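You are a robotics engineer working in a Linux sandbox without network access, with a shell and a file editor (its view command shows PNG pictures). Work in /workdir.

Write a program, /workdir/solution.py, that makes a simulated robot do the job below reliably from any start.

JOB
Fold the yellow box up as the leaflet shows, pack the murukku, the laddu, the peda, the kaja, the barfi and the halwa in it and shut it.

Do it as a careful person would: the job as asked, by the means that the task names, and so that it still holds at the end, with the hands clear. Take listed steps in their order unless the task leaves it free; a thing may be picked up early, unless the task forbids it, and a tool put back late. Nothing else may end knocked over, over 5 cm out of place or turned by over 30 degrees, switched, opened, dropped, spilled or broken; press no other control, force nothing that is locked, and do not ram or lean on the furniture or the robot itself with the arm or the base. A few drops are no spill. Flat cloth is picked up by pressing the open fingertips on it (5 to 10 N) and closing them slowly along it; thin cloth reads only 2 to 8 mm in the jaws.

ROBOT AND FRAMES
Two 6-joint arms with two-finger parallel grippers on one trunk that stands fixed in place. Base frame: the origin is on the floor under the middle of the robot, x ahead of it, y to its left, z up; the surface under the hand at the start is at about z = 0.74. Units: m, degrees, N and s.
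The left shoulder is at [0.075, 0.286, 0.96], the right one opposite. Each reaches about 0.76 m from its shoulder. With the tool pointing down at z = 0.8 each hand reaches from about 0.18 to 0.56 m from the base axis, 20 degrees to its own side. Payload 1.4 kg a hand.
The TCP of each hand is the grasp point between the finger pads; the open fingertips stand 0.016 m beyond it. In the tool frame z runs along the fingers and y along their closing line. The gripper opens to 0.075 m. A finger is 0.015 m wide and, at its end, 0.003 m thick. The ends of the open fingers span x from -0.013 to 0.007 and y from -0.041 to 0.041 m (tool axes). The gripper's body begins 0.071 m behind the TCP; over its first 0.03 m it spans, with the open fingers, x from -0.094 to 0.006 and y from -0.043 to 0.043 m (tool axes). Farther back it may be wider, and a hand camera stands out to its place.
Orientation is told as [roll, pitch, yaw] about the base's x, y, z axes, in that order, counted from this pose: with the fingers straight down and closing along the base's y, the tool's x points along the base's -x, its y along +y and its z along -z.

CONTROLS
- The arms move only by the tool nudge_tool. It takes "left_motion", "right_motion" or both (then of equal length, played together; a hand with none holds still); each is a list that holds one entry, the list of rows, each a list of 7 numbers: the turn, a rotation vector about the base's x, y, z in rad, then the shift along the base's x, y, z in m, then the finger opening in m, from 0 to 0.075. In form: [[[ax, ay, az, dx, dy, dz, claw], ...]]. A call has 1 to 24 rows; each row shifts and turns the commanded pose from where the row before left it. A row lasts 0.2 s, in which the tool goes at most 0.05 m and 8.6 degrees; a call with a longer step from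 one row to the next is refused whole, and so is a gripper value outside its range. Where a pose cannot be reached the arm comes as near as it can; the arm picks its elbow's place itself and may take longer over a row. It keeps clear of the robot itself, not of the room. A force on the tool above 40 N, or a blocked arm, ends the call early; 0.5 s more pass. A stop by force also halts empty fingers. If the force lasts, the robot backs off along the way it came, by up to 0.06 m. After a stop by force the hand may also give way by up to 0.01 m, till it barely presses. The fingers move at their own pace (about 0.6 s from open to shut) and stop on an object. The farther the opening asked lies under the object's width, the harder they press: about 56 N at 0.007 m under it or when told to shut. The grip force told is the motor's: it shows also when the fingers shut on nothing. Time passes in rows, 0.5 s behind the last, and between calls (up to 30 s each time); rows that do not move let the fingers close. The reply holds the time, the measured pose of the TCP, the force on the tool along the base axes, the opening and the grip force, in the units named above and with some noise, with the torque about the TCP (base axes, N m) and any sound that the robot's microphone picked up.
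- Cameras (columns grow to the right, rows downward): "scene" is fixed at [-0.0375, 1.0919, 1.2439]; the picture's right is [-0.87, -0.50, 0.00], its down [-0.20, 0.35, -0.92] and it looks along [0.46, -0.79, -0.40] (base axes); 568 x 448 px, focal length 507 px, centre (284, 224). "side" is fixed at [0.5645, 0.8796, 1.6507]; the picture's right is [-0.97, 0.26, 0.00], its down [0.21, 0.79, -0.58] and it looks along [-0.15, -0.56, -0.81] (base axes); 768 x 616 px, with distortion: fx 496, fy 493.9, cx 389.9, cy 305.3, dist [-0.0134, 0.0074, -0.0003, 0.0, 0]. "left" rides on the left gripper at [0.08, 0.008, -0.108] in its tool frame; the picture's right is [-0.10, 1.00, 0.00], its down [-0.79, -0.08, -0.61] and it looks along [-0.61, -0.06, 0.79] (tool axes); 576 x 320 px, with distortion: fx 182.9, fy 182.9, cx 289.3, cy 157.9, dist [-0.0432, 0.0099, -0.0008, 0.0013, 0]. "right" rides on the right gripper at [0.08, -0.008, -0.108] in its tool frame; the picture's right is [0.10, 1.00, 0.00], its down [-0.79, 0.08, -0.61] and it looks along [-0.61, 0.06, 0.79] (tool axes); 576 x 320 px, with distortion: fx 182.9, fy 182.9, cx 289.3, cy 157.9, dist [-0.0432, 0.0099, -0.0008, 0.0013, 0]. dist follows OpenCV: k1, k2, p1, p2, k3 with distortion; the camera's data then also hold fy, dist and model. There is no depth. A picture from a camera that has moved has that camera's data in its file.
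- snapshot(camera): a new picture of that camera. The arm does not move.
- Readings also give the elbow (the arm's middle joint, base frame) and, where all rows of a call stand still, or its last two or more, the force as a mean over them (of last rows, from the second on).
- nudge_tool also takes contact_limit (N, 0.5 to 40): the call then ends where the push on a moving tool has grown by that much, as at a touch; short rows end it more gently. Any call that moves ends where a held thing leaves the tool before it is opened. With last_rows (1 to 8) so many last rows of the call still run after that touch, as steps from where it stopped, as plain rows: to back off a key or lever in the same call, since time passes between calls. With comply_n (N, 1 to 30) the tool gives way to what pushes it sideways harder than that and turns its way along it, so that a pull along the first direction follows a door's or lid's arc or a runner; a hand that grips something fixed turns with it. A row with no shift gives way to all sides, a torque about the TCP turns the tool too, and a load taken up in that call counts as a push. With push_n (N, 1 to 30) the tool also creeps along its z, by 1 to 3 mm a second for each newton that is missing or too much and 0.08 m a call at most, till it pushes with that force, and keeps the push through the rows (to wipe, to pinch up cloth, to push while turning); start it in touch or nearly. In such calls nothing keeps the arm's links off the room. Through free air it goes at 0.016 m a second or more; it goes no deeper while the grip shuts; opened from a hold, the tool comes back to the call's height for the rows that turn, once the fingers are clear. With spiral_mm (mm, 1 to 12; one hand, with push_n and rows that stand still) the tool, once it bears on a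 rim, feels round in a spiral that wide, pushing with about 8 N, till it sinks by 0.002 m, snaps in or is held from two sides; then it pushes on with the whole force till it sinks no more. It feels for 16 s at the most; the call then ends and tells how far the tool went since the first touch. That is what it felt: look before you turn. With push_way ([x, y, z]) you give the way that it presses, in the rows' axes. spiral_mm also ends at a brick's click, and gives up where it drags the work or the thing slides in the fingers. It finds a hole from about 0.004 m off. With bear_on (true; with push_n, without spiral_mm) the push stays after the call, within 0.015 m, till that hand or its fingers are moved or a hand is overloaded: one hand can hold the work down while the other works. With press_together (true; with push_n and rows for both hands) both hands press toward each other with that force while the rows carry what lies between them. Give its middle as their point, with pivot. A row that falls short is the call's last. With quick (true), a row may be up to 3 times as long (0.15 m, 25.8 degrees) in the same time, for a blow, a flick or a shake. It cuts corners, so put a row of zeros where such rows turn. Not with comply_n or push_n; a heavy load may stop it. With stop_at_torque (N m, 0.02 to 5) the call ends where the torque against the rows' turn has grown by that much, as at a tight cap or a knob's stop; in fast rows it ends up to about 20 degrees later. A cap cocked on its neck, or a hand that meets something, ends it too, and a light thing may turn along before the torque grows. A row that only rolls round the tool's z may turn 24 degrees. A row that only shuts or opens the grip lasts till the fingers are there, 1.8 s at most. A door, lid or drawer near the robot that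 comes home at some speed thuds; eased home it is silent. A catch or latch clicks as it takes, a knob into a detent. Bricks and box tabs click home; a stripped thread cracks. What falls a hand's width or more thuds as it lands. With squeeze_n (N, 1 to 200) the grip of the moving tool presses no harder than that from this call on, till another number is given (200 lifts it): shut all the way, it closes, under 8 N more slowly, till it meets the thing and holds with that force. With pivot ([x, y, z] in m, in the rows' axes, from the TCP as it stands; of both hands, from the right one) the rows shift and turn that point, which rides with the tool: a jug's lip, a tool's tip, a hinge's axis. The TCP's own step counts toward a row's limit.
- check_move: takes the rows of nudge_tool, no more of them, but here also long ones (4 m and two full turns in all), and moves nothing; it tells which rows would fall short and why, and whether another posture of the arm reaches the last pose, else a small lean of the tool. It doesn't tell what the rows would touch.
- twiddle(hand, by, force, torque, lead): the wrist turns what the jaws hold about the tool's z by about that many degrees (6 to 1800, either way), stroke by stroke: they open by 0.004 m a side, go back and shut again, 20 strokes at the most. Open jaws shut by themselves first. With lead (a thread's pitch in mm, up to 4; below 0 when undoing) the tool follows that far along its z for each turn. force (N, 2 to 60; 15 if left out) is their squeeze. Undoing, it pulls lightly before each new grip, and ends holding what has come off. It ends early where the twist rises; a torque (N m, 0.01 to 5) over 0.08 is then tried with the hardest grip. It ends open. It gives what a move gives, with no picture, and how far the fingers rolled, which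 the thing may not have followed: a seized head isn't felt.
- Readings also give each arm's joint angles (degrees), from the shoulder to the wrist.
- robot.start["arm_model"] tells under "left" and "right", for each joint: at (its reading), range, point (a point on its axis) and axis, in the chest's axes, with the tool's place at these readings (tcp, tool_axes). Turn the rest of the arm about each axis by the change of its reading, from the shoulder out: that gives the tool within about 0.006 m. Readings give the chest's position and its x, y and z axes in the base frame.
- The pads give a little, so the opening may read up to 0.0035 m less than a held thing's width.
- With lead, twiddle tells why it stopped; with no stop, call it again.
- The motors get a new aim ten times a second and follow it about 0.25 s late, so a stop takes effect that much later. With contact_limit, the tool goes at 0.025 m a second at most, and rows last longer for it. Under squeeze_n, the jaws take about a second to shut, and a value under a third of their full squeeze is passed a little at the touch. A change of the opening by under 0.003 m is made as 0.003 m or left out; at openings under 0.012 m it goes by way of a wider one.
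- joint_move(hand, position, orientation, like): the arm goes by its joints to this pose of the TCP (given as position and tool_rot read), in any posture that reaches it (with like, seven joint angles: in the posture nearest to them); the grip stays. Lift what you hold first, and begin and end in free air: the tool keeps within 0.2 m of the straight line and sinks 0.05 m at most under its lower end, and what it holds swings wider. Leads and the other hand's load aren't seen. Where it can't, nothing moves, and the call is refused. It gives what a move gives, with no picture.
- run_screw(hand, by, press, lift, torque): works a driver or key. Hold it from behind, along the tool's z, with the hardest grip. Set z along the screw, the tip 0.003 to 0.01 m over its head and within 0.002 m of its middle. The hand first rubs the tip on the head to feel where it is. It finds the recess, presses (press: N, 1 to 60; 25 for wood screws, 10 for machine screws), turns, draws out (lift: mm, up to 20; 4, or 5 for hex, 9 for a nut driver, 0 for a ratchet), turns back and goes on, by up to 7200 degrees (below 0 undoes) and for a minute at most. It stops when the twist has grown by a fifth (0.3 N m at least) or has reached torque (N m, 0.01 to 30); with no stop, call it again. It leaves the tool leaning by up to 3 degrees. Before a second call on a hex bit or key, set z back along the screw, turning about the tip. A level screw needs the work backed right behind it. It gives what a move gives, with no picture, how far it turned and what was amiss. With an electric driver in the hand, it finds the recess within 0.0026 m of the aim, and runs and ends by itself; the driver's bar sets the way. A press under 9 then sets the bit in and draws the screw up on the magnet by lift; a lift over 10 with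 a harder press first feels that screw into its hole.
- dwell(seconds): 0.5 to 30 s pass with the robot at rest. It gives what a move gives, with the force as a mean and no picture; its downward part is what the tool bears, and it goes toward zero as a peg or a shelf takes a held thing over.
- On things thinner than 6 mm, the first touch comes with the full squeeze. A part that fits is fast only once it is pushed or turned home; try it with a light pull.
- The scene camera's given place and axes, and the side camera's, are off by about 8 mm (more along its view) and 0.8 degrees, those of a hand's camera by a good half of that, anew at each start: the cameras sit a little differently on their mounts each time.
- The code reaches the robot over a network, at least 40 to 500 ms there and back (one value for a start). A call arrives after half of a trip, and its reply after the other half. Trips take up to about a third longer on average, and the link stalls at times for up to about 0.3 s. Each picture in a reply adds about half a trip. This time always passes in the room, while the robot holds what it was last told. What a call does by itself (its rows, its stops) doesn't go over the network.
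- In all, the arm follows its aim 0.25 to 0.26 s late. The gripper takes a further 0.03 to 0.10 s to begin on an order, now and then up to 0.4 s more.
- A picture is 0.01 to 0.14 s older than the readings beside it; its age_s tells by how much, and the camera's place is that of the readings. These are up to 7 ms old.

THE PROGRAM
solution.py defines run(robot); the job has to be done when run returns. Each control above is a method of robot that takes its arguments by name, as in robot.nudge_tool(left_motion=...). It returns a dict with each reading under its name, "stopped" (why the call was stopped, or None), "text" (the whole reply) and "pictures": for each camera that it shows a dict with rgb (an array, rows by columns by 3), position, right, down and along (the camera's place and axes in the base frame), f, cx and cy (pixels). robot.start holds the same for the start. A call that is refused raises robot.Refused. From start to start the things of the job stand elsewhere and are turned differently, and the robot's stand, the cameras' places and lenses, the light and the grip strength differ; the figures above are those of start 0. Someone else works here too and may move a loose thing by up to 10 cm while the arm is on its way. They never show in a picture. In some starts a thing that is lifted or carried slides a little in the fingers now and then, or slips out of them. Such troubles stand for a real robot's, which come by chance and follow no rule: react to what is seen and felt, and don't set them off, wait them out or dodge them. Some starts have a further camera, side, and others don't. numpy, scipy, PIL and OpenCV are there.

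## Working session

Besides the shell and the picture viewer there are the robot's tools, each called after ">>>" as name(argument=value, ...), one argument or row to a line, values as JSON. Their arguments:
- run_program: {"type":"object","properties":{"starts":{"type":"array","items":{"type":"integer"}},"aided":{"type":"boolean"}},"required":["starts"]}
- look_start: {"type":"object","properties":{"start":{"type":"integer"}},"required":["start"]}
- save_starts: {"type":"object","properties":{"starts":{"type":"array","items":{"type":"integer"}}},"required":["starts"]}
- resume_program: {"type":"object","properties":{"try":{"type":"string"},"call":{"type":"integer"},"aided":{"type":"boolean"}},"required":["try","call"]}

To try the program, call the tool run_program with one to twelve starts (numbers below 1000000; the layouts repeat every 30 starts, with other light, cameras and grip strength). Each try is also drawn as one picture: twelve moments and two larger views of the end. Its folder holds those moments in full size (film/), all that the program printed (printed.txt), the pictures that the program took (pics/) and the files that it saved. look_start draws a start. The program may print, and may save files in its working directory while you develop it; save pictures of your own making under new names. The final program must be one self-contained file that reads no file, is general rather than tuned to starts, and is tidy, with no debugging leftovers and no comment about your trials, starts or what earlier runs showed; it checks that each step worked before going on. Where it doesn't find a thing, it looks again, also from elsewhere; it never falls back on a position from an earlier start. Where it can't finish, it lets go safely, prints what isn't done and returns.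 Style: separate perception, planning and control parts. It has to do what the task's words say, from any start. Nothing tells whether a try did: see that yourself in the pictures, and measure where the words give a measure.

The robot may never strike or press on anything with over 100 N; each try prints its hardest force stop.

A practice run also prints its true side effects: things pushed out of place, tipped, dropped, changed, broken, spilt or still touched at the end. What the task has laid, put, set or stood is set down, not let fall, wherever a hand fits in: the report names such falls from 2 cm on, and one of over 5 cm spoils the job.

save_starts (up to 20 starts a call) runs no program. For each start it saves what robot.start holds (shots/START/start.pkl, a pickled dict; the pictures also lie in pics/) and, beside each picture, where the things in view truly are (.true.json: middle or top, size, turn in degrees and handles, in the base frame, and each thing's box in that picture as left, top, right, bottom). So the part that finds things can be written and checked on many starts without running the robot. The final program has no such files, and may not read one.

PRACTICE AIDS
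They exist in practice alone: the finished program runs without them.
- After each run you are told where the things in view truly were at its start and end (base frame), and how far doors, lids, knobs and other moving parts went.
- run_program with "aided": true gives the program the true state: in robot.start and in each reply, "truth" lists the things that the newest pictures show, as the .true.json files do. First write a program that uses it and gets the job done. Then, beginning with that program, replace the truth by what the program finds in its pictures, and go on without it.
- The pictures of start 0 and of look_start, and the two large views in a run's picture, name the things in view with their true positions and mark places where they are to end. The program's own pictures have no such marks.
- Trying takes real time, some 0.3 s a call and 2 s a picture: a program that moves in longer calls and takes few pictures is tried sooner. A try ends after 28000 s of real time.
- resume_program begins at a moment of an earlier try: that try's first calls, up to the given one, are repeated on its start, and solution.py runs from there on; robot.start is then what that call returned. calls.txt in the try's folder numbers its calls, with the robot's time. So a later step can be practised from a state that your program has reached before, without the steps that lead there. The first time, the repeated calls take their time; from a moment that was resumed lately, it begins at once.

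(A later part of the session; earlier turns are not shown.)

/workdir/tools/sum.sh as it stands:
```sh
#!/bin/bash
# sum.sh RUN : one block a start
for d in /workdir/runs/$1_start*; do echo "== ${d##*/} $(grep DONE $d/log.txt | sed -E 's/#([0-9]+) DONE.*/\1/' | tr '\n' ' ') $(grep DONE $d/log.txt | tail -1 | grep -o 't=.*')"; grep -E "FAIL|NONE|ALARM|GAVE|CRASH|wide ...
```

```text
truly, parts that move: yellow box inner wall turns from 90 (shut) to 0 (open) degrees: -0 at the start, -0.1 to 108.3 on the way, 97 at the end; yellow box wall top turns from 90 (shut) to 0 (open) degrees: -0 at the start, -0.2 to 97.4 on the way, 82.2 at the end; yellow box front wall turns from 90 (shut) to 0 (open) degrees: -0 at the start, -0 to 90.8 on the way, 89.5 at the end; yellow box right front ear turns from 90 (shut) to 0 (open) degrees: -0 at the start, -72.9 to 157.1 on the way, 89.6 at the end; yellow box left front ear turns from 90 (shut) to 0 (open) degrees: -0 at the start, -57.2 to 167 on the way, 89.6 at the end; yellow box right side turns from 90 (shut) to 0 (open) degrees: 0 at the start, 0 to 159.5 on the way, 90.1 at the end; yellow box left side turns from 90 (shut) to 0 (open) degrees: 0 at the start, 0 to 155 on the way, 89.9 at the end; yellow box left back ear turns from 90 (shut) to 0 (open) degrees: 0 at the start, -57.2 to 151.2 on the way, 89.5 at the end
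Trying again: the front wall still lies flat, or an ear has come undone

start 23: the program ran to its end; ended at 1166 s after 532 calls; force stops 0; side effects: none; picture: runs/070_start23/film.png
truly, at the start (base frame, m): yellow box middle [0.318, 0.036, 0.741], turned -86.0 degrees; murukku middle [0.344, -0.195, 0.753], turned -105.0 degrees; yellow box inside top [0.32, 0.036, 0.743], turned -86.0 degrees; laddu middle [0.344, -0.285, 0.761], turned -98.0 degrees; peda middle [0.43, -0.195, 0.753], turned -91.0 degrees; kaja middle [0.43, -0.285, 0.753], turned -84.0 degrees; barfi middle [0.516, -0.195, 0.753], turned -77.0 degrees; halwa middle [0.516, -0.285, 0.754], turned -70.0 degrees; yellow box front wall middle [0.207, 0.027, 0.741], turned to -0.0 degrees (shut 90.0, open 0.0); yellow box wall top middle [0.178, 0.025, 0.741], turned to -0.0 degrees (shut 90.0, open 0.0); yellow box right side middle [0.328, -0.086, 0.741], turned to 0.0 degrees (shut 90.0, open 0.0); yellow box inner wall middle [0.149, 0.023, 0.741], turned to -0.0 degrees (shut 90.0, open 0.0); yellow box right front ear middle [0.215, -0.095, 0.741], turned to -0.0 degrees (shut 90.0, open 0.0); yellow box left side middle [0.309, 0.157, 0.741], turned to 0.0 degrees (shut 90.0, open 0.0); yellow box left front ear middle [0.197, 0.149, 0.741], turned to -0.0 degrees (shut 90.0, open 0.0); yellow box back wall middle [0.43, 0.044, 0.741], turned to -0.0 degrees (shut 90.0, open 0.0)
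truly, at the end (base frame, m): yellow box middle [0.327, -0.01, 0.741], turned -90.0 degrees; murukku middle [0.296, -0.009, 0.752], turned -88.0 degrees; yellow box inside top [0.329, -0.01, 0.743], turned -90.0 degrees; laddu middle [0.295, -0.059, 0.76], turned -55.0 degrees; peda middle [0.37, 0.044, 0.752], turned -59.0 degrees; kaja middle [0.37, -0.061, 0.752], turned -31.0 degrees; barfi middle [0.301, 0.042, 0.752], turned -62.0 degrees; halwa middle [0.366, -0.007, 0.753], turned -28.0 degrees; dishcloth middle [0.356, -0.547, 0.759], its own corners [[0.314, -0.524, 0.741], [0.311, -0.603, 0.747], [0.453, -0.594, 0.742], [0.5, -0.472, 0.741]], 27% lying open; pink tray middle [0.43, -0.24, 0.747], turned -90.0 degrees; yellow box right side middle [0.327, -0.106, 0.767], turned to 90.2 degrees (shut 90.0, open 0.0); yellow box right lid wing middle [0.33, -0.102, 0.769], turned to 88.0 degrees (shut 90.0, open 0.0); yellow box left side middle [0.328, 0.087, 0.767], turned to 90.7 degrees (shut 90.0, open 0.0); yellow box left lid wing middle [0.331, 0.083, 0.769], turned to 88.1 degrees (shut 90.0, open 0.0); yellow box right front ear middle [0.243, -0.076, 0.767], turned to 89.6 degrees (shut 90.0, open 0.0); yellow box left front ear middle [0.244, 0.058, 0.767], turned to 89.6 degrees (shut 90.0, open 0.0)
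truly, parts that move: yellow box front wall turns from 90 (shut) to 0 (open) degrees: -0 at the start, -0 to 90.8 on the way, 89.5 at the end; yellow box wall top turns from 90 (shut) to 0 (open) degrees: -0 at the start, -0 to 98.4 on the way, 82.3 at the end; yellow box right side turns from 90 (shut) to 0 (open) degrees: 0 at the start, 0 to 153.7 on the way, 90.2 at the end; yellow box inner wall turns from 90 (shut) to 0 (open) degrees: -0 at the start, -0 to 109.1 on the way, 96.8 at the end; yellow box right front ear turns from 90 (shut) to 0 (open) degrees: -0 at the start, -52.5 to 172 on the way, 89.6 at the end; yellow box left side turns from 90 (shut) to 0 (open) degrees: 0 at the start, 0 to 159 on the way, 90.7 at the end; yellow box left front ear turns from 90 (shut) to 0 (open) degrees: -0 at the start, -71.5 to 171.3 on the way, 89.6 at the end; yellow box back wall turns from 90 (shut) to 0 (open) degrees: -0 at the start, -1 to 90.5 on the way, 88.5 at the end
Trying again: stopped in row 4 (right hand): the arm was blocked; the commanded pose is now the measured one

start 24: the program ran to its end; ended at 412 s after 214 calls; force stops 0; side effects: none; picture: runs/070_start24/film.png
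truly, at the start (base frame, m): yellow box middle [0.305, 0.247, 0.741], turned -80.0 degrees; murukku middle [0.362, 0.005, 0.753], turned -104.0 degrees; yellow box inside top [0.306, 0.248, 0.743], turned -80.0 degrees; laddu middle [0.363, -0.085, 0.761], turned -97.0 degrees; peda middle [0.448, 0.006, 0.753], turned -90.0 degrees; kaja middle [0.449, -0.084, 0.753], turned -83.0 degrees; barfi middle [0.534, 0.007, 0.753], turned -76.0 degrees; halwa middle [0.535, -0.083, 0.754], turned -69.0 degrees; yellow box right side middle [0.326, 0.127, 0.741], turned to 0.0 degrees (shut 90.0, open 0.0); yellow box right front ear middle [0.215, 0.108, 0.741], turned to -0.0 degrees (shut 90.0, open 0.0); yellow box right back ear middle [0.436, 0.147, 0.741], turned to 0.0 degrees (shut 90.0, open 0.0); dishcloth middle [0.356, -0.347, 0.759], its own corners [[0.315, -0.324, 0.741], [0.311, -0.403, 0.747], [0.453, -0.394, 0.742], [0.5, -0.271, 0.741]], 27% lying open; yellow box front wall middle [0.194, 0.228, 0.741], turned to -0.0 degrees (shut 90.0, open 0.0); yellow box wall top middle [0.166, 0.223, 0.741], turned to -0.0 degrees (shut 90.0, open 0.0); yellow box back wall middle [0.415, 0.267, 0.741], turned to -0.0 degrees (shut 90.0, open 0.0); yellow box inner wall middle [0.138, 0.218, 0.741], turned to -0.0 degrees (shut 90.0, open 0.0)
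truly, at the end (base frame, m): yellow box middle [0.39, 0.237, 0.742], turned -90.0 degrees; murukku middle [0.362, 0.005, 0.753], turned -104.0 degrees; yellow box inside top [0.391, 0.237, 0.743], turned -90.0 degrees; laddu middle [0.363, -0.085, 0.761], turned -97.0 degrees; peda middle [0.448, 0.006, 0.753], turned -90.0 degrees; kaja middle [0.449, -0.084, 0.753], turned -83.0 degrees; barfi middle [0.534, 0.007, 0.753], turned -76.0 degrees; halwa middle [0.535, -0.083, 0.754], turned -69.0 degrees; dishcloth middle [0.356, -0.347, 0.759], its own corners [[0.315, -0.324, 0.741], [0.311, -0.403, 0.747], [0.453, -0.394, 0.742], [0.5, -0.271, 0.741]], 27% lying open; yellow box left front ear middle [0.276, 0.358, 0.742], turned to 0.0 degrees (shut 90.0, open 0.0); yellow box left side middle [0.389, 0.359, 0.742], turned to 0.0 degrees (shut 90.0, open 0.0); yellow box front wall middle [0.277, 0.236, 0.742], turned to 0.0 degrees (shut 90.0, open 0.0); yellow box wall top middle [0.249, 0.236, 0.742], turned to -0.0 degrees (shut 90.0, open 0.0); yellow box inner wall middle [0.22, 0.236, 0.742], turned to -0.0 degrees (shut 90.0, open 0.0); yellow box left back ear middle [0.501, 0.359, 0.742], turned to 0.0 degrees (shut 90.0, open 0.0); yellow box back wall middle [0.502, 0.237, 0.741], turned to -0.0 degrees (shut 90.0, open 0.0)
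truly, parts that move: yellow box right side turns from 90 (shut) to 0 (open) degrees: 0 at the start, 0 to 3.8 on the way, -0 at the end; yellow box right front ear turns from 90 (shut) to 0 (open) degrees: -0 at the start, -0 to 0.1 on the way, 0 at the end; yellow box right back ear turns from 90 (shut) to 0 (open) degrees: 0 at the start, 0 to 0 on the way, 0 at the end; yellow box front wall turns from 90 (shut) to 0 (open) degrees: -0 at the start, -0 to -0 on the way, 0 at the end; yellow box wall top turns from 90 (shut) to 0 (open) degrees: -0 at the start, -0 to -0 on the way, -0 at the end; yellow box back wall turns from 90 (shut) to 0 (open) degrees: -0 at the start, -0 to -0 on the way, -0 at the end; yellow box inner wall turns from 90 (shut) to 0 (open) degrees: -0 at the start, -0 to -0 on the way, -0 at the end; yellow box left side turns from 90 (shut) to 0 (open) degrees: 0 at the start, 0 to 0 on the way, 0 at the end
Trying again: stopped in row 4 (right hand): the arm was blocked (hand on something outside); the commanded pose is now the measured one
Trying again: stopped in row 11 (right hand): the arm was blocked (hand on something outside); the commanded pose is now the measured one
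Trying again: stopped in row 11 (right hand): the arm was blocked (hand on something outside); the commanded pose is now the measured one
Trying again: stopped in row 11 (right hand): the arm was blocked (hand on something outside); the commanded pose is now the measured one
Trying again: stopped in row 4 (right hand): the arm was blocked (hand on something outside); the commanded pose is now the measured one
Trying again: stopped in row 11 (right hand): the arm was blocked (hand on something outside); the commanded pose is now the measured one
Trying again: stopped in row 11 (right hand): the arm was blocked (hand on something outside); the commanded pose is now the measured one
GAVE UP raise the right side it did not work, though tried again and again

start 25: the program ran to its end; ended at 1135 s after 551 calls; force stops 0; side effects: none; picture: runs/070_start25/film.png
truly, at the start (base frame, m): yellow box middle [0.359, 0.074, 0.741], turned -93.0 degrees; murukku middle [0.394, -0.145, 0.753], turned -105.0 degrees; yellow box inside top [0.361, 0.074, 0.743], turned -93.0 degrees; laddu middle [0.394, -0.235, 0.761], turned -98.0 degrees; peda middle [0.48, -0.145, 0.753], turned -91.0 degrees; kaja middle [0.48, -0.235, 0.753], turned -84.0 degrees; barfi middle [0.566, -0.145, 0.753], turned -77.0 degrees; halwa middle [0.566, -0.235, 0.754], turned -70.0 degrees; yellow box front wall middle [0.247, 0.08, 0.741], turned to -0.0 degrees (shut 90.0, open 0.0); yellow box wall top middle [0.218, 0.082, 0.741], turned to -0.0 degrees (shut 90.0, open 0.0); yellow box left side middle [0.366, 0.196, 0.741], turned to 0.0 degrees (shut 90.0, open 0.0); yellow box inner wall middle [0.19, 0.084, 0.741], turned to -0.0 degrees (shut 90.0,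 open 0.0); yellow box right side middle [0.353, -0.048, 0.741], turned to 0.0 degrees (shut 90.0, open 0.0); yellow box left front ear middle [0.254, 0.202, 0.741], turned to -0.0 degrees (shut 90.0, open 0.0); yellow box back wall middle [0.471, 0.068, 0.741], turned to -0.0 degrees (shut 90.0, open 0.0); yellow box right front ear middle [0.24, -0.041, 0.741], turned to -0.0 degrees (shut 90.0, open 0.0)
truly, at the end (base frame, m): yellow box middle [0.323, 0.036, 0.741], turned -91.0 degrees; murukku middle [0.366, 0.092, 0.752], turned -78.0 degrees; yellow box inside top [0.325, 0.036, 0.743], turned -91.0 degrees; laddu middle [0.29, -0.014, 0.76], turned -56.0 degrees; peda middle [0.296, 0.037, 0.752], turned 5.0 degrees; kaja middle [0.358, -0.013, 0.752], turned -49.0 degrees; barfi middle [0.291, 0.09, 0.752], turned 0.0 degrees; halwa middle [0.364, 0.035, 0.753], turned -12.0 degrees; dishcloth middle [0.406, -0.497, 0.759], its own corners [[0.364, -0.474, 0.741], [0.361, -0.553, 0.747], [0.503, -0.544, 0.742], [0.55, -0.422, 0.741]], 27% lying open; yellow box left side middle [0.324, 0.133, 0.767], turned to 90.5 degrees (shut 90.0, open 0.0); yellow box left lid wing middle [0.327, 0.129, 0.769], turned to 88.0 degrees (shut 90.0, open 0.0); yellow box left front ear middle [0.241, 0.104, 0.767], turned to 89.6 degrees (shut 90.0, open 0.0); pink tray middle [0.48, -0.19, 0.747], turned -90.0 degrees; yellow box left back ear middle [0.407, 0.103, 0.767], turned to 89.6 degrees (shut 90.0, open 0.0); yellow box right side middle [0.322, -0.06, 0.767], turned to 90.0 degrees (shut 90.0, open 0.0); yellow box right lid wing middle [0.325, -0.056, 0.769], turned to 88.0 degrees (shut 90.0, open 0.0)
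truly, parts that move: yellow box front wall turns from 90 (shut) to 0 (open) degrees: -0 at the start, -0 to 90.6 on the way, 89.5 at the end; yellow box wall top turns from 90 (shut) to 0 (open) degrees: -0 at the start, -0 to 97.1 on the way, 81.9 at the end; yellow box left side turns from 90 (shut) to 0 (open) degrees: 0 at the start, 0 to 157.7 on the way, 90.5 at the end; yellow box inner wall turns from 90 (shut) to 0 (open) degrees: -0 at the start, -0 to 104.9 on the way, 97.2 at the end; yellow box right side turns from 90 (shut) to 0 (open) degrees: 0 at the start, 0 to 157.2 on the way, 90 at the end; yellow box left front ear turns from 90 (shut) to 0 (open) degrees: -0 at the start, -65.8 to 172 on the way, 89.6 at the end; yellow box back wall turns from 90 (shut) to 0 (open) degrees: -0 at the start, -0 to 90.5 on the way, 89.4 at the end; yellow box right front ear turns from 90 (shut) to 0 (open) degrees: -0 at the start, -63.9 to 172 on the way, 89.6 at the end
Trying again: row 24 (row 24: the arm would meet the other arm; short by 0.012 m and 3.0 degrees)

start 26: the program ran to its end; ended at 1091 s after 490 calls; force stops 0; side effects: none; picture: runs/070_start26/film.png
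truly, at the start (base frame, m): yellow box middle [0.408, 0.092, 0.741], turned -79.0 degrees; murukku middle [0.394, -0.145, 0.753], turned -105.0 degrees; yellow box inside top [0.409, 0.092, 0.743], turned -79.0 degrees; laddu middle [0.394, -0.235, 0.761], turned -98.0 degrees; peda middle [0.48, -0.145, 0.753], turned -91.0 degrees; kaja middle [0.48, -0.235, 0.753], turned -84.0 degrees; barfi middle [0.566, -0.145, 0.753], turned -77.0 degrees; halwa middle [0.566, -0.235, 0.754], turned -70.0 degrees; yellow box wall top middle [0.269, 0.066, 0.741], turned to -0.0 degrees (shut 90.0, open 0.0); yellow box inner wall middle [0.241, 0.061, 0.741], turned to -0.0 degrees (shut 90.0, open 0.0); yellow box front wall middle [0.297, 0.071, 0.741], turned to -0.0 degrees (shut 90.0, open 0.0); yellow box right front ear middle [0.32, -0.049, 0.741], turned to -0.0 degrees (shut 90.0, open 0.0); pink tray middle [0.48, -0.19, 0.747], turned -90.0 degrees; yellow box left front ear middle [0.274, 0.191, 0.741], turned to -0.0 degrees (shut 90.0, open 0.0); yellow box right side middle [0.43, -0.028, 0.741], turned to 0.0 degrees (shut 90.0, open 0.0); yellow box left side middle [0.385, 0.212, 0.741], turned to 0.0 degrees (shut 90.0, open 0.0)
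truly, at the end (base frame, m): yellow box middle [0.372, 0.06, 0.742], turned -90.0 degrees; murukku middle [0.405, -0.192, 0.753], turned -98.0 degrees; yellow box inside top [0.374, 0.06, 0.743], turned -90.0 degrees; laddu middle [0.415, -0.282, 0.761], turned -92.0 degrees; peda middle [0.491, -0.183, 0.753], turned -84.0 degrees; kaja middle [0.501, -0.272, 0.753], turned -77.0 degrees; barfi middle [0.576, -0.173, 0.753], turned -70.0 degrees; halwa middle [0.587, -0.262, 0.754], turned -63.0 degrees; dishcloth middle [0.406, -0.497, 0.759], its own corners [[0.364, -0.474, 0.741], [0.361, -0.553, 0.747], [0.503, -0.544, 0.742], [0.55, -0.422, 0.741]], 27% lying open; yellow box left side middle [0.371, 0.156, 0.767], turned to 91.5 degrees (shut 90.0, open 0.0); yellow box left front ear middle [0.288, 0.126, 0.766], turned to 89.6 degrees (shut 90.0, open 0.0); pink tray middle [0.496, -0.229, 0.747], turned -83.0 degrees; yellow box left lid wing middle [0.534, 0.174, 0.823], turned to 1.0 degrees (shut 90.0, open 0.0); yellow box left back ear middle [0.457, 0.128, 0.766], turned to 86.4 degrees (shut 90.0, open 0.0); yellow box wall top middle [0.289, 0.06, 0.793], turned to 78.2 degrees (shut 90.0, open 0.0); yellow box inner wall middle [0.292, 0.06, 0.769], turned to 100.8 degrees (shut 90.0, open 0.0)
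truly, parts that move: yellow box wall top turns from 90 (shut) to 0 (open) degrees: -0 at the start, -0 to 96.9 on the way, 78.2 at the end; yellow box inner wall turns from 90 (shut) to 0 (open) degrees: -0 at the start, -0 to 109.2 on the way, 100.8 at the end; yellow box front wall turns from 90 (shut) to 0 (open) degrees: -0 at the start, -0 to 90.6 on the way, 89.6 at the end; yellow box right front ear turns from 90 (shut) to 0 (open) degrees: -0 at the start, -72.6 to 156.5 on the way, 89.6 at the end; yellow box left front ear turns from 90 (shut) to 0 (open) degrees: -0 at the start, -66.8 to 171.9 on the way, 89.6 at the end; yellow box right side turns from 90 (shut) to 0 (open) degrees: 0 at the start, 0 to 159.3 on the way, 88.8 at the end; yellow box left side turns from 90 (shut) to 0 (open) degrees: 0 at the start, 0 to 157.9 on the way, 91.5 at the end; yellow box left back ear turns from 90 (shut) to 0 (open) degrees: 0 at the start, -66.8 to 149.4 on the way, 86.4 at the end
Trying again: stopped in row 5 (left hand): the held thing left the tool; the commanded pose is now the measured one
GAVE UP raise the back wall it did not work, though tried again and again

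start 27: the program ran to its end; ended at 1139 s after 509 calls; force stops 0; side effects: none; picture: runs/070_start27/film.png
truly, at the start (base frame, m): yellow box middle [0.423, 0.19, 0.741], turned -76.0 degrees; murukku middle [0.394, -0.045, 0.753], turned -105.0 degrees; yellow box inside top [0.425, 0.191, 0.743], turned -76.0 degrees; laddu middle [0.394, -0.135, 0.761], turned -98.0 degrees; peda middle [0.48, -0.045, 0.753], turned -91.0 degrees; kaja middle [0.48, -0.135, 0.753], turned -84.0 degrees; barfi middle [0.566, -0.045, 0.753], turned -77.0 degrees; halwa middle [0.566, -0.135, 0.754], turned -70.0 degrees; yellow box front wall middle [0.314, 0.163, 0.741], turned to -0.0 degrees (shut 90.0, open 0.0); yellow box wall top middle [0.286, 0.156, 0.741], turned to -0.0 degrees (shut 90.0, open 0.0); yellow box inner wall middle [0.259, 0.149, 0.741], turned to -0.0 degrees (shut 90.0, open 0.0); yellow box right front ear middle [0.344, 0.045, 0.741], turned to -0.0 degrees (shut 90.0, open 0.0); yellow box right side middle [0.453, 0.072, 0.741], turned to 0.0 degrees (shut 90.0, open 0.0); yellow box left front ear middle [0.285, 0.282, 0.741], turned to -0.0 degrees (shut 90.0, open 0.0); yellow box left side middle [0.394, 0.309, 0.741], turned to 0.0 degrees (shut 90.0, open 0.0); yellow box back wall middle [0.532, 0.217, 0.741], turned to -0.0 degrees (shut 90.0, open 0.0)
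truly, at the end (base frame, m): yellow box middle [0.319, 0.144, 0.741], turned -93.0 degrees; murukku middle [0.286, 0.144, 0.752], turned -92.0 degrees; yellow box inside top [0.32, 0.143, 0.743], turned -93.0 degrees; laddu middle [0.281, 0.094, 0.76], turned -65.0 degrees; peda middle [0.286, 0.198, 0.752], turned -59.0 degrees; kaja middle [0.351, 0.089, 0.752], turned -55.0 degrees; barfi middle [0.364, 0.194, 0.752], turned -51.0 degrees; halwa middle [0.358, 0.141, 0.753], turned -35.0 degrees; dishcloth middle [0.406, -0.397, 0.759], its own corners [[0.364, -0.374, 0.741], [0.361, -0.453, 0.747], [0.503, -0.444, 0.742], [0.55, -0.322, 0.741]], 27% lying open; yellow box left side middle [0.324, 0.24, 0.767], turned to 90.5 degrees (shut 90.0, open 0.0); yellow box left lid wing middle [0.328, 0.236, 0.769], turned to 88.0 degrees (shut 90.0, open 0.0); yellow box left front ear middle [0.239, 0.215, 0.767], turned to 89.6 degrees (shut 90.0, open 0.0); yellow box left back ear middle [0.405, 0.207, 0.767], turned to 89.5 degrees (shut 90.0, open 0.0); yellow box wall top middle [0.235, 0.148, 0.793], turned to 84.7 degrees (shut 90.0, open 0.0); yellow box lid middle [0.326, 0.143, 0.789], turned to 94.5 degrees (shut 90.0, open 0.0); yellow box inner wall middle [0.239, 0.148, 0.768], turned to 94.5 degrees (shut 90.0, open 0.0)
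truly, parts that move: yellow box front wall turns from 90 (shut) to 0 (open) degrees: -0 at the start, -0 to 90.5 on the way, 89.5 at the end; yellow box wall top turns from 90 (shut) to 0 (open) degrees: -0 at the start, -0 to 98.4 on the way, 84.7 at the end; yellow box inner wall turns from 90 (shut) to 0 (open) degrees: -0 at the start, -0 to 107.1 on the way, 94.5 at the end; yellow box right front ear turns from 90 (shut) to 0 (open) degrees: -0 at the start, -60.9 to 163.7 on the way, 89.6 at the end; yellow box right side turns from 90 (shut) to 0 (open) degrees: 0 at the start, 0 to 156.1 on the way, 90.9 at the end; yellow box left front ear turns from 90 (shut) to 0 (open) degrees: -0 at the start, -67.7 to 168.6 on the way, 89.6 at the end; yellow box left side turns from 90 (shut) to 0 (open) degrees: 0 at the start, 0 to 157.9 on the way, 90.5 at the end; yellow box back wall turns from 90 (shut) to 0 (open) degrees: -0 at the start, -1.7 to 90.5 on the way, 87.8 at the end
Trying again: the barfi is not in the fingers

start 28: the program ran to its end; ended at 1387 s after 629 calls; force stops 0; side effects: none; picture: runs/070_start28/film.png
truly, at the start (base frame, m): yellow box middle [0.381, 0.189, 0.741], turned -100.0 degrees; murukku middle [0.394, -0.045, 0.753], turned -105.0 degrees; yellow box inside top [0.383, 0.189, 0.743], turned -100.0 degrees; laddu middle [0.394, -0.135, 0.761], turned -98.0 degrees; peda middle [0.48, -0.045, 0.753], turned -91.0 degrees; kaja middle [0.48, -0.135, 0.753], turned -84.0 degrees; barfi middle [0.566, -0.045, 0.753], turned -77.0 degrees; halwa middle [0.566, -0.135, 0.754], turned -70.0 degrees; yellow box front wall middle [0.271, 0.208, 0.741], turned to -0.0 degrees (shut 90.0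, open 0.0); yellow box wall top middle [0.242, 0.213, 0.741], turned to -0.0 degrees (shut 90.0, open 0.0); yellow box right side middle [0.36, 0.068, 0.741], turned to 0.0 degrees (shut 90.0, open 0.0); yellow box left side middle [0.402, 0.309, 0.741], turned to 0.0 degrees (shut 90.0, open 0.0); yellow box inner wall middle [0.214, 0.218, 0.741], turned to -0.0 degrees (shut 90.0, open 0.0); yellow box right front ear middle [0.25, 0.088, 0.741], turned to -0.0 degrees (shut 90.0, open 0.0); yellow box back wall middle [0.492, 0.17, 0.741], turned to -0.0 degrees (shut 90.0, open 0.0); yellow box left front ear middle [0.291, 0.328, 0.741], turned to -0.0 degrees (shut 90.0, open 0.0)
truly, at the end (base frame, m): yellow box middle [0.329, 0.144, 0.741], turned -94.0 degrees; murukku middle [0.298, 0.148, 0.752], turned -90.0 degrees; yellow box inside top [0.33, 0.144, 0.743], turned -94.0 degrees; laddu middle [0.288, 0.092, 0.76], turned -66.0 degrees; peda middle [0.294, 0.203, 0.752], turned -58.0 degrees; kaja middle [0.368, 0.085, 0.752], turned -57.0 degrees; barfi middle [0.379, 0.194, 0.752], turned -51.0 degrees; halwa middle [0.374, 0.145, 0.753], turned -32.0 degrees; yellow box left side middle [0.335, 0.24, 0.767], turned to 90.0 degrees (shut 90.0, open 0.0); dishcloth middle [0.406, -0.397, 0.759], its own corners [[0.364, -0.374, 0.741], [0.361, -0.453, 0.747], [0.503, -0.444, 0.742], [0.55, -0.322, 0.741]], 27% lying open; yellow box left lid wing middle [0.337, 0.236, 0.769], turned to 88.0 degrees (shut 90.0, open 0.0); yellow box left front ear middle [0.25, 0.217, 0.767], turned to 89.6 degrees (shut 90.0, open 0.0); yellow box wall top middle [0.245, 0.15, 0.793], turned to 82.2 degrees (shut 90.0, open 0.0); yellow box left back ear middle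 [0.416, 0.206, 0.767], turned to 89.8 degrees (shut 90.0, open 0.0); yellow box lid middle [0.333, 0.144, 0.789], turned to 92.0 degrees (shut 90.0, open 0.0); yellow box inner wall middle [0.249, 0.149, 0.768], turned to 97.0 degrees (shut 90.0, open 0.0)
truly, parts that move: yellow box front wall turns from 90 (shut) to 0 (open) degrees: -0 at the start, -0 to 90.9 on the way, 89.5 at the end; yellow box wall top turns from 90 (shut) to 0 (open) degrees: -0 at the start, -0.6 to 96.8 on the way, 82.2 at the end; yellow box right side turns from 90 (shut) to 0 (open) degrees: 0 at the start, 0 to 156.5 on the way, 90.1 at the end; yellow box left side turns from 90 (shut) to 0 (open) degrees: 0 at the start, 0 to 155.7 on the way, 90 at the end; yellow box inner wall turns from 90 (shut) to 0 (open) degrees: -0 at the start, -0.6 to 108.5 on the way, 97 at the end; yellow box right front ear turns from 90 (shut) to 0 (open) degrees: -0 at the start, -61.4 to 159.2 on the way, 89.6 at the end; yellow box back wall turns from 90 (shut) to 0 (open) degrees: -0 at the start, -2 to 90.5 on the way, 90.3 at the end; yellow box left front ear turns from 90 (shut) to 0 (open) degrees: -0 at the start, -59.7 to 170.2 on the way, 89.6 at the end
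Trying again: row 13 (row 13: the arm would meet the other arm; short by 0.009 m and 0.0 degrees)
Trying again: stopped in row 7 (left hand): the arm was blocked; the commanded pose is now the measured one
Trying again: stopped in row 6 (left hand): the arm was blocked (arm near the other arm); the commanded pose is now the measured one
Trying again: the box is not where it was

start 29: the program ran to its end; ended at 1110 s after 551 calls; force stops 0; side effects: none; picture: runs/070_start29/film.png
truly, at the start (base frame, m): yellow box middle [0.354, 0.194, 0.741], turned -85.0 degrees; murukku middle [0.344, -0.045, 0.753], turned -105.0 degrees; yellow box inside top [0.355, 0.194, 0.743], turned -85.0 degrees; laddu middle [0.344, -0.135, 0.761], turned -98.0 degrees; peda middle [0.43, -0.045, 0.753], turned -91.0 degrees; kaja middle [0.43, -0.135, 0.753], turned -84.0 degrees; barfi middle [0.516, -0.045, 0.753], turned -77.0 degrees; halwa middle [0.516, -0.135, 0.754], turned -70.0 degrees; yellow box front wall middle [0.242, 0.184, 0.741], turned to -0.0 degrees (shut 90.0, open 0.0); yellow box right side middle [0.365, 0.072, 0.741], turned to 0.0 degrees (shut 90.0, open 0.0); yellow box right front ear middle [0.253, 0.062, 0.741], turned to -0.0 degrees (shut 90.0, open 0.0); yellow box wall top middle [0.213, 0.181, 0.741], turned to -0.0 degrees (shut 90.0, open 0.0); yellow box inner wall middle [0.185, 0.179, 0.741], turned to -0.0 degrees (shut 90.0, open 0.0); pink tray middle [0.43, -0.09, 0.747], turned -90.0 degrees; yellow box back wall middle [0.466, 0.204, 0.741], turned to -0.0 degrees (shut 90.0, open 0.0); yellow box left front ear middle [0.231, 0.306, 0.741], turned to -0.0 degrees (shut 90.0, open 0.0)
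truly, at the end (base frame, m): yellow box middle [0.316, 0.157, 0.741], turned -94.0 degrees; murukku middle [0.287, 0.217, 0.752], turned -52.0 degrees; yellow box inside top [0.317, 0.157, 0.743], turned -94.0 degrees; laddu middle [0.272, 0.102, 0.76], turned -71.0 degrees; peda middle [0.352, 0.154, 0.752], turned -70.0 degrees; kaja middle [0.345, 0.101, 0.752], turned -58.0 degrees; barfi middle [0.362, 0.209, 0.752], turned -38.0 degrees; halwa middle [0.28, 0.16, 0.753], turned -30.0 degrees; dishcloth middle [0.356, -0.397, 0.759], its own corners [[0.315, -0.374, 0.741], [0.311, -0.453, 0.747], [0.453, -0.444, 0.742], [0.5, -0.321, 0.741]], 27% lying open; yellow box left side middle [0.323, 0.253, 0.767], turned to 90.7 degrees (shut 90.0, open 0.0); yellow box left lid wing middle [0.326, 0.25, 0.769], turned to 88.0 degrees (shut 90.0, open 0.0); yellow box left front ear middle [0.237, 0.23, 0.767], turned to 89.6 degrees (shut 90.0, open 0.0); yellow box left back ear middle [0.404, 0.219, 0.767], turned to 89.6 degrees (shut 90.0, open 0.0); yellow box wall top middle [0.232, 0.164, 0.793], turned to 86.1 degrees (shut 90.0, open 0.0); yellow box lid middle [0.322, 0.157, 0.789], turned to 93.4 degrees (shut 90.0, open 0.0); yellow box inner wall middle [0.236, 0.163, 0.768], turned to 93.1 degrees (shut 90.0, open 0.0)
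truly, parts that move: yellow box front wall turns from 90 (shut) to 0 (open) degrees: -0 at the start, -0 to 90.6 on the way, 89.5 at the end; yellow box right side turns from 90 (shut) to 0 (open) degrees: 0 at the start, 0 to 161.1 on the way, 90.7 at the end; yellow box right front ear turns from 90 (shut) to 0 (open) degrees: -0 at the start, -78.9 to 172 on the way, 89.6 at the end; yellow box wall top turns from 90 (shut) to 0 (open) degrees: -0 at the start, -0 to 98 on the way, 86.1 at the end; yellow box inner wall turns from 90 (shut) to 0 (open) degrees: -0 at the start, -0 to 108.2 on the way, 93.1 at the end; yellow box back wall turns from 90 (shut) to 0 (open) degrees: -0 at the start, -1.7 to 90.5 on the way, 89 at the end; yellow box left front ear turns from 90 (shut) to 0 (open) degrees: -0 at the start, -69.1 to 165.6 on the way, 89.6 at the end; yellow box left side turns from 90 (shut) to 0 (open) degrees: 0 at the start, 0 to 158.3 on the way, 90.7 at the end
Trying again: the box is not where it was

start 4: the program ran to its end; ended at 1198 s after 537 calls; force stops 0; side effects: none; picture: runs/070_start4/film.png
truly, at the start (base frame, m): yellow box middle [0.367, 0.193, 0.741], turned -80.0 degrees; murukku middle [0.394, -0.044, 0.753], turned -106.0 degrees; yellow box inside top [0.369, 0.193, 0.743], turned -80.0 degrees; laddu middle [0.392, -0.134, 0.761], turned -99.0 degrees; peda middle [0.48, -0.046, 0.753], turned -92.0 degrees; kaja middle [0.478, -0.136, 0.753], turned -85.0 degrees; barfi middle [0.566, -0.048, 0.753], turned -78.0 degrees; halwa middle [0.564, -0.138, 0.754], turned -71.0 degrees; dishcloth middle [0.406, -0.397, 0.759], its own corners [[0.364, -0.374, 0.741], [0.361, -0.453, 0.747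], [0.503, -0.444, 0.742], [0.55, -0.322, 0.741]], 27% lying open; yellow box right front ear middle [0.279, 0.053, 0.741], turned to -0.0 degrees (shut 90.0, open 0.0); yellow box wall top middle [0.228, 0.167, 0.741], turned to -0.0 degrees (shut 90.0, open 0.0); yellow box front wall middle [0.257, 0.173, 0.741], turned to -0.0 degrees (shut 90.0, open 0.0); yellow box inner wall middle [0.2, 0.162, 0.741], turned to -0.0 degrees (shut 90.0, open 0.0); yellow box right side middle [0.389, 0.073, 0.741], turned to 0.0 degrees (shut 90.0, open 0.0); yellow box left front ear middle [0.234, 0.293, 0.741], turned to -0.0 degrees (shut 90.0, open 0.0); yellow box right back ear middle [0.499, 0.093, 0.741], turned to 0.0 degrees (shut 90.0, open 0.0)
truly, at the end (base frame, m): yellow box middle [0.329, 0.147, 0.741], turned -91.0 degrees; murukku middle [0.299, 0.15, 0.752], turned -89.0 degrees; yellow box inside top [0.331, 0.147, 0.743], turned -91.0 degrees; laddu middle [0.292, 0.098, 0.76], turned -64.0 degrees; peda middle [0.367, 0.196, 0.752], turned -67.0 degrees; kaja middle [0.37, 0.095, 0.752], turned -54.0 degrees; barfi middle [0.302, 0.207, 0.752], turned 17.0 degrees; halwa middle [0.373, 0.146, 0.753], turned -35.0 degrees; dishcloth middle [0.406, -0.397, 0.759], its own corners [[0.364, -0.374, 0.741], [0.361, -0.453, 0.747], [0.503, -0.444, 0.742], [0.55, -0.322, 0.741]], 27% lying open; yellow box left side middle [0.331, 0.243, 0.767], turned to 90.6 degrees (shut 90.0, open 0.0); yellow box left lid wing middle [0.333, 0.24, 0.769], turned to 88.0 degrees (shut 90.0, open 0.0); yellow box left front ear middle [0.247, 0.216, 0.767], turned to 89.6 degrees (shut 90.0, open 0.0); yellow box left back ear middle [0.414, 0.213, 0.767], turned to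 89.7 degrees (shut 90.0, open 0.0); yellow box wall top middle [0.246, 0.149, 0.793], turned to 84.8 degrees (shut 90.0, open 0.0); yellow box lid middle [0.334, 0.147, 0.789], turned to 92.4 degrees (shut 90.0, open 0.0); yellow box inner wall middle [0.25, 0.149, 0.768], turned to 94.4 degrees (shut 90.0, open 0.0)
truly, parts that move: yellow box right front ear turns from 90 (shut) to 0 (open) degrees: -0 at the start, -69.3 to 157.4 on the way, 89.6 at the end; yellow box wall top turns from 90 (shut) to 0 (open) degrees: -0 at the start, -0.1 to 97.7 on the way, 84.8 at the end; yellow box front wall turns from 90 (shut) to 0 (open) degrees: -0 at the start, -0 to 90.8 on the way, 89.5 at the end; yellow box inner wall turns from 90 (shut) to 0 (open) degrees: -0 at the start, -0.1 to 108.2 on the way, 94.4 at the end; yellow box right side turns from 90 (shut) to 0 (open) degrees: 0 at the start, 0 to 158.6 on the way, 90.6 at the end; yellow box left front ear turns from 90 (shut) to 0 (open) degrees: -0 at the start, -69.1 to 172 on the way, 89.6 at the end; yellow box right back ear turns from 90 (shut) to 0 (open) degrees: 0 at the start, -69.2 to 172 on the way, 89.7 at the end; yellow box left side turns from 90 (shut) to 0 (open) degrees: 0 at the start, 0 to 158.2 on the way, 90.6 at the end
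Trying again: the laddu is not where it was

start 19: the program ran to its end; ended at 1160 s after 539 calls; force stops 0; side effects: none; picture: runs/070_start19/film.png
truly, at the start (base frame, m): yellow box middle [0.429, 0.189, 0.741], turned -78.0 degrees; murukku middle [0.444, -0.045, 0.753], turned -105.0 degrees; yellow box inside top [0.43, 0.19, 0.743], turned -78.0 degrees; laddu middle [0.444, -0.135, 0.761], turned -98.0 degrees; peda middle [0.53, -0.045, 0.753], turned -91.0 degrees; kaja middle [0.53, -0.135, 0.753], turned -84.0 degrees; barfi middle [0.616, -0.045, 0.753], turned -77.0 degrees; halwa middle [0.616, -0.135, 0.754], turned -70.0 degrees; yellow box wall top middle [0.291, 0.159, 0.741], turned to -0.0 degrees (shut 90.0, open 0.0); yellow box front wall middle [0.319, 0.166, 0.741], turned to -0.0 degrees (shut 90.0, open 0.0); yellow box inner wall middle [0.263, 0.153, 0.741], turned to -0.0 degrees (shut 90.0, open 0.0); yellow box right front ear middle [0.345, 0.046, 0.741], turned to -0.0 degrees (shut 90.0, open 0.0); yellow box left front ear middle [0.293, 0.285, 0.741], turned to -0.0 degrees (shut 90.0, open 0.0); yellow box right side middle [0.455, 0.07, 0.741], turned to 0.0 degrees (shut 90.0, open 0.0); dishcloth middle [0.456, -0.397, 0.759], its own corners [[0.414, -0.374, 0.741], [0.411, -0.453, 0.747], [0.553, -0.444, 0.742], [0.6, -0.322, 0.741]], 27% lying open; yellow box left side middle [0.403, 0.309, 0.741], turned to 0.0 degrees (shut 90.0, open 0.0)
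truly, at the end (base frame, m): yellow box middle [0.334, 0.148, 0.741], turned -91.0 degrees; murukku middle [0.302, 0.2, 0.752], turned -74.0 degrees; yellow box inside top [0.336, 0.148, 0.743], turned -91.0 degrees; laddu middle [0.293, 0.085, 0.76], turned -54.0 degrees; peda middle [0.305, 0.145, 0.752], turned -78.0 degrees; kaja middle [0.374, 0.091, 0.752], turned -52.0 degrees; barfi middle [0.381, 0.145, 0.752], turned -29.0 degrees; halwa middle [0.382, 0.193, 0.753], turned -28.0 degrees; yellow box left side middle [0.337, 0.244, 0.767], turned to 91.5 degrees (shut 90.0, open 0.0); yellow box left lid wing middle [0.341, 0.24, 0.769], turned to 88.2 degrees (shut 90.0, open 0.0); yellow box left front ear middle [0.253, 0.217, 0.766], turned to 89.6 degrees (shut 90.0, open 0.0); dishcloth middle [0.456, -0.397, 0.759], its own corners [[0.414, -0.374, 0.741], [0.411, -0.453, 0.747], [0.553, -0.444, 0.742], [0.6, -0.322, 0.741]], 27% lying open; yellow box wall top middle [0.251, 0.15, 0.793], turned to 81.0 degrees (shut 90.0, open 0.0); yellow box left back ear middle [0.419, 0.213, 0.766], turned to 89.5 degrees (shut 90.0, open 0.0); yellow box lid middle [0.341, 0.148, 0.789], turned to 94.6 degrees (shut 90.0, open 0.0); yellow box inner wall middle [0.255, 0.15, 0.768], turned to 98.1 degrees (shut 90.0, open 0.0)
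truly, parts that move: yellow box wall top turns from 90 (shut) to 0 (open) degrees: -0 at the start, -0 to 98.3 on the way, 81 at the end; yellow box front wall turns from 90 (shut) to 0 (open) degrees: -0 at the start, -0 to 90.7 on the way, 89.5 at the end; yellow box inner wall turns from 90 (shut) to 0 (open) degrees: -0 at the start, -0 to 108.5 on the way, 98.1 at the end; yellow box right front ear turns from 90 (shut) to 0 (open) degrees: -0 at the start, -71.5 to 168.8 on the way, 89.6 at the end; yellow box left front ear turns from 90 (shut) to 0 (open) degrees: -0 at the start, -70.6 to 168 on the way, 89.6 at the end; yellow box right side turns from 90 (shut) to 0 (open) degrees: 0 at the start, 0 to 159 on the way, 91.5 at the end; yellow box left side turns from 90 (shut) to 0 (open) degrees: 0 at the start, 0 to 158.7 on the way, 91.5 at the end; yellow box left back ear turns from 90 (shut) to 0 (open) degrees: 0 at the start, -70.6 to 158.3 on the way, 89.5 at the end
Trying again: stopped in row 7 (left hand): the arm was blocked; the commanded pose is now the measured one
```

```bash
cd /workdir; tools/sum.sh 070 | cut -c1-150
```

```text
== 070_start19 31 100 155 203 225 275 296 353 371 393 408 477 494 517 537  t=1151 real=1478 cpu=122
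#344 FAIL stopped in row 7 (left hand): the arm was blocked
== 070_start20 31 83 150 198 219 253 273  t=521 real=638 cpu=44
#488 STOP bring stopped in row 22 (left hand): the held thing left the tool
#498 LOOK wide 51/374 465,196,-13 e -8,-87,79 fw=90(+40) wt=82(+82) iw=98(+40) lfe=90 lbe=59 rs=91(+6) rfe=90(-4) rbe=60(-30)
GAVE UP roll the front wall over the box was not found
== 070_start21 33 98 204 251 273 307 327  t=662 real=817 cpu=72
#207 STOP bring row 1 (row 1: the arm would meet the other arm; short by 0.009 m and 4.0 degrees) | 
#207 FAIL row 1 (row 1: the arm would meet the other arm; short by 0.009 m and 4.0 degrees)
#383 FAIL stopped in row 7 (left hand): the arm was blocked
#452 FAIL stopped in row 7 (left hand): the arm was blocked
GAVE UP roll the front wall over it did not work, though tried again and again
== 070_start22 31 94 150 186 207 239 262 378 397 429 443 514 531 561 570  t=1254 real=1575 cpu=158
#300 FAIL the front wall still lies flat, or an ear has come undone
== 070_start23 32 120 177 215 238 285 305 362 381 404 418 479 496 521 530  t=1158 real=1495 cpu=136
#53 FAIL stopped in row 4 (right hand): the arm was blocked
== 070_start24 33  t=52 real=70 cpu=11
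#59 FAIL stopped in row 4 (right hand): the arm was blocked (hand on something outside)
#76 FAIL stopped in row 11 (right hand): the arm was blocked (hand on something outside)
#93 FAIL stopped in row 11 (right hand): the arm was blocked (hand on something outside)
#110 FAIL stopped in row 11 (right hand): the arm was blocked (hand on something outside)
#145 FAIL stopped in row 4 (right hand): the arm was blocked (hand on something outside)
#173 FAIL stopped in row 11 (right hand): the arm was blocked (hand on something outside)
#201 FAIL stopped in row 11 (right hand): the arm was blocked (hand on something outside)
GAVE UP raise the right side it did not work, though tried again and again
== 070_start25 32 100 175 212 233 268 288 341 387 409 423 490 507 540 549  t=1127 real=1502 cpu=134
#511 STOP bring row 24 (row 24: the arm would meet the other arm; short by 0.012 m and 3.0 degrees) | 
#511 FAIL row 24 (row 24: the arm would meet the other arm; short by 0.012 m and 3.0 degrees)
== 070_start26 32 108 162 194 219 254 277 346  t=689 real=896 cpu=77
#365 LOOK wide 374/424 465,39,-3 e 1,-1,0 bw=-1 l=1
#384 LOOK wide 320/384 508,22,1 e 2,-2,0 bw=-1 l=1
#392 FAIL stopped in row 5 (left hand): the held thing left the tool
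#435 LOOK wide 304/338 387,11,10 e -1,-2,0 bw=1 l=35 rbe=87(+5)
#454 LOOK wide 256/295 420,-26,15 e 0,-2,0 bw=0 l=36 lbe=81(-5) rbe=87(+4)
GAVE UP raise the back wall it did not work, though tried again and again
== 070_start27 30 96 151 186 207 241 261 317 336 358 373 461 478 498 507  t=1129 real=1441 cpu=104
#423 FAIL the barfi is not in the fingers
== 070_start28 30 126 198 238 259 291 311 417 436 469 484 576 593 618 627  t=1378 real=1701 cpu=142
#229 FAIL row 13 (row 13: the arm would meet the other arm; short by 0.009 m and 0.0 degrees)
#408 FAIL stopped in row 7 (left hand): the arm was blocked
#448 STOP bring stopped in row 6 (left hand): the arm was blocked (arm near the other arm)
#448 FAIL stopped in row 6 (left hand): the arm was blocked (arm near the other arm)
#515 ALARM 57,34,12 true -8,3,3
== 070_start29 30 111 166 215 235 267 289 365 392 414 429 494 511 531 549  t=1102 real=1427 cpu=118
#368 ALARM 169,109,10 true 0,-1,0
== 070_start4 32 87 141 172 210 260 284 349 369 391 405 488 505 526 535  t=1189 real=1507 cpu=126
#423 FAIL the laddu is not where it was
```

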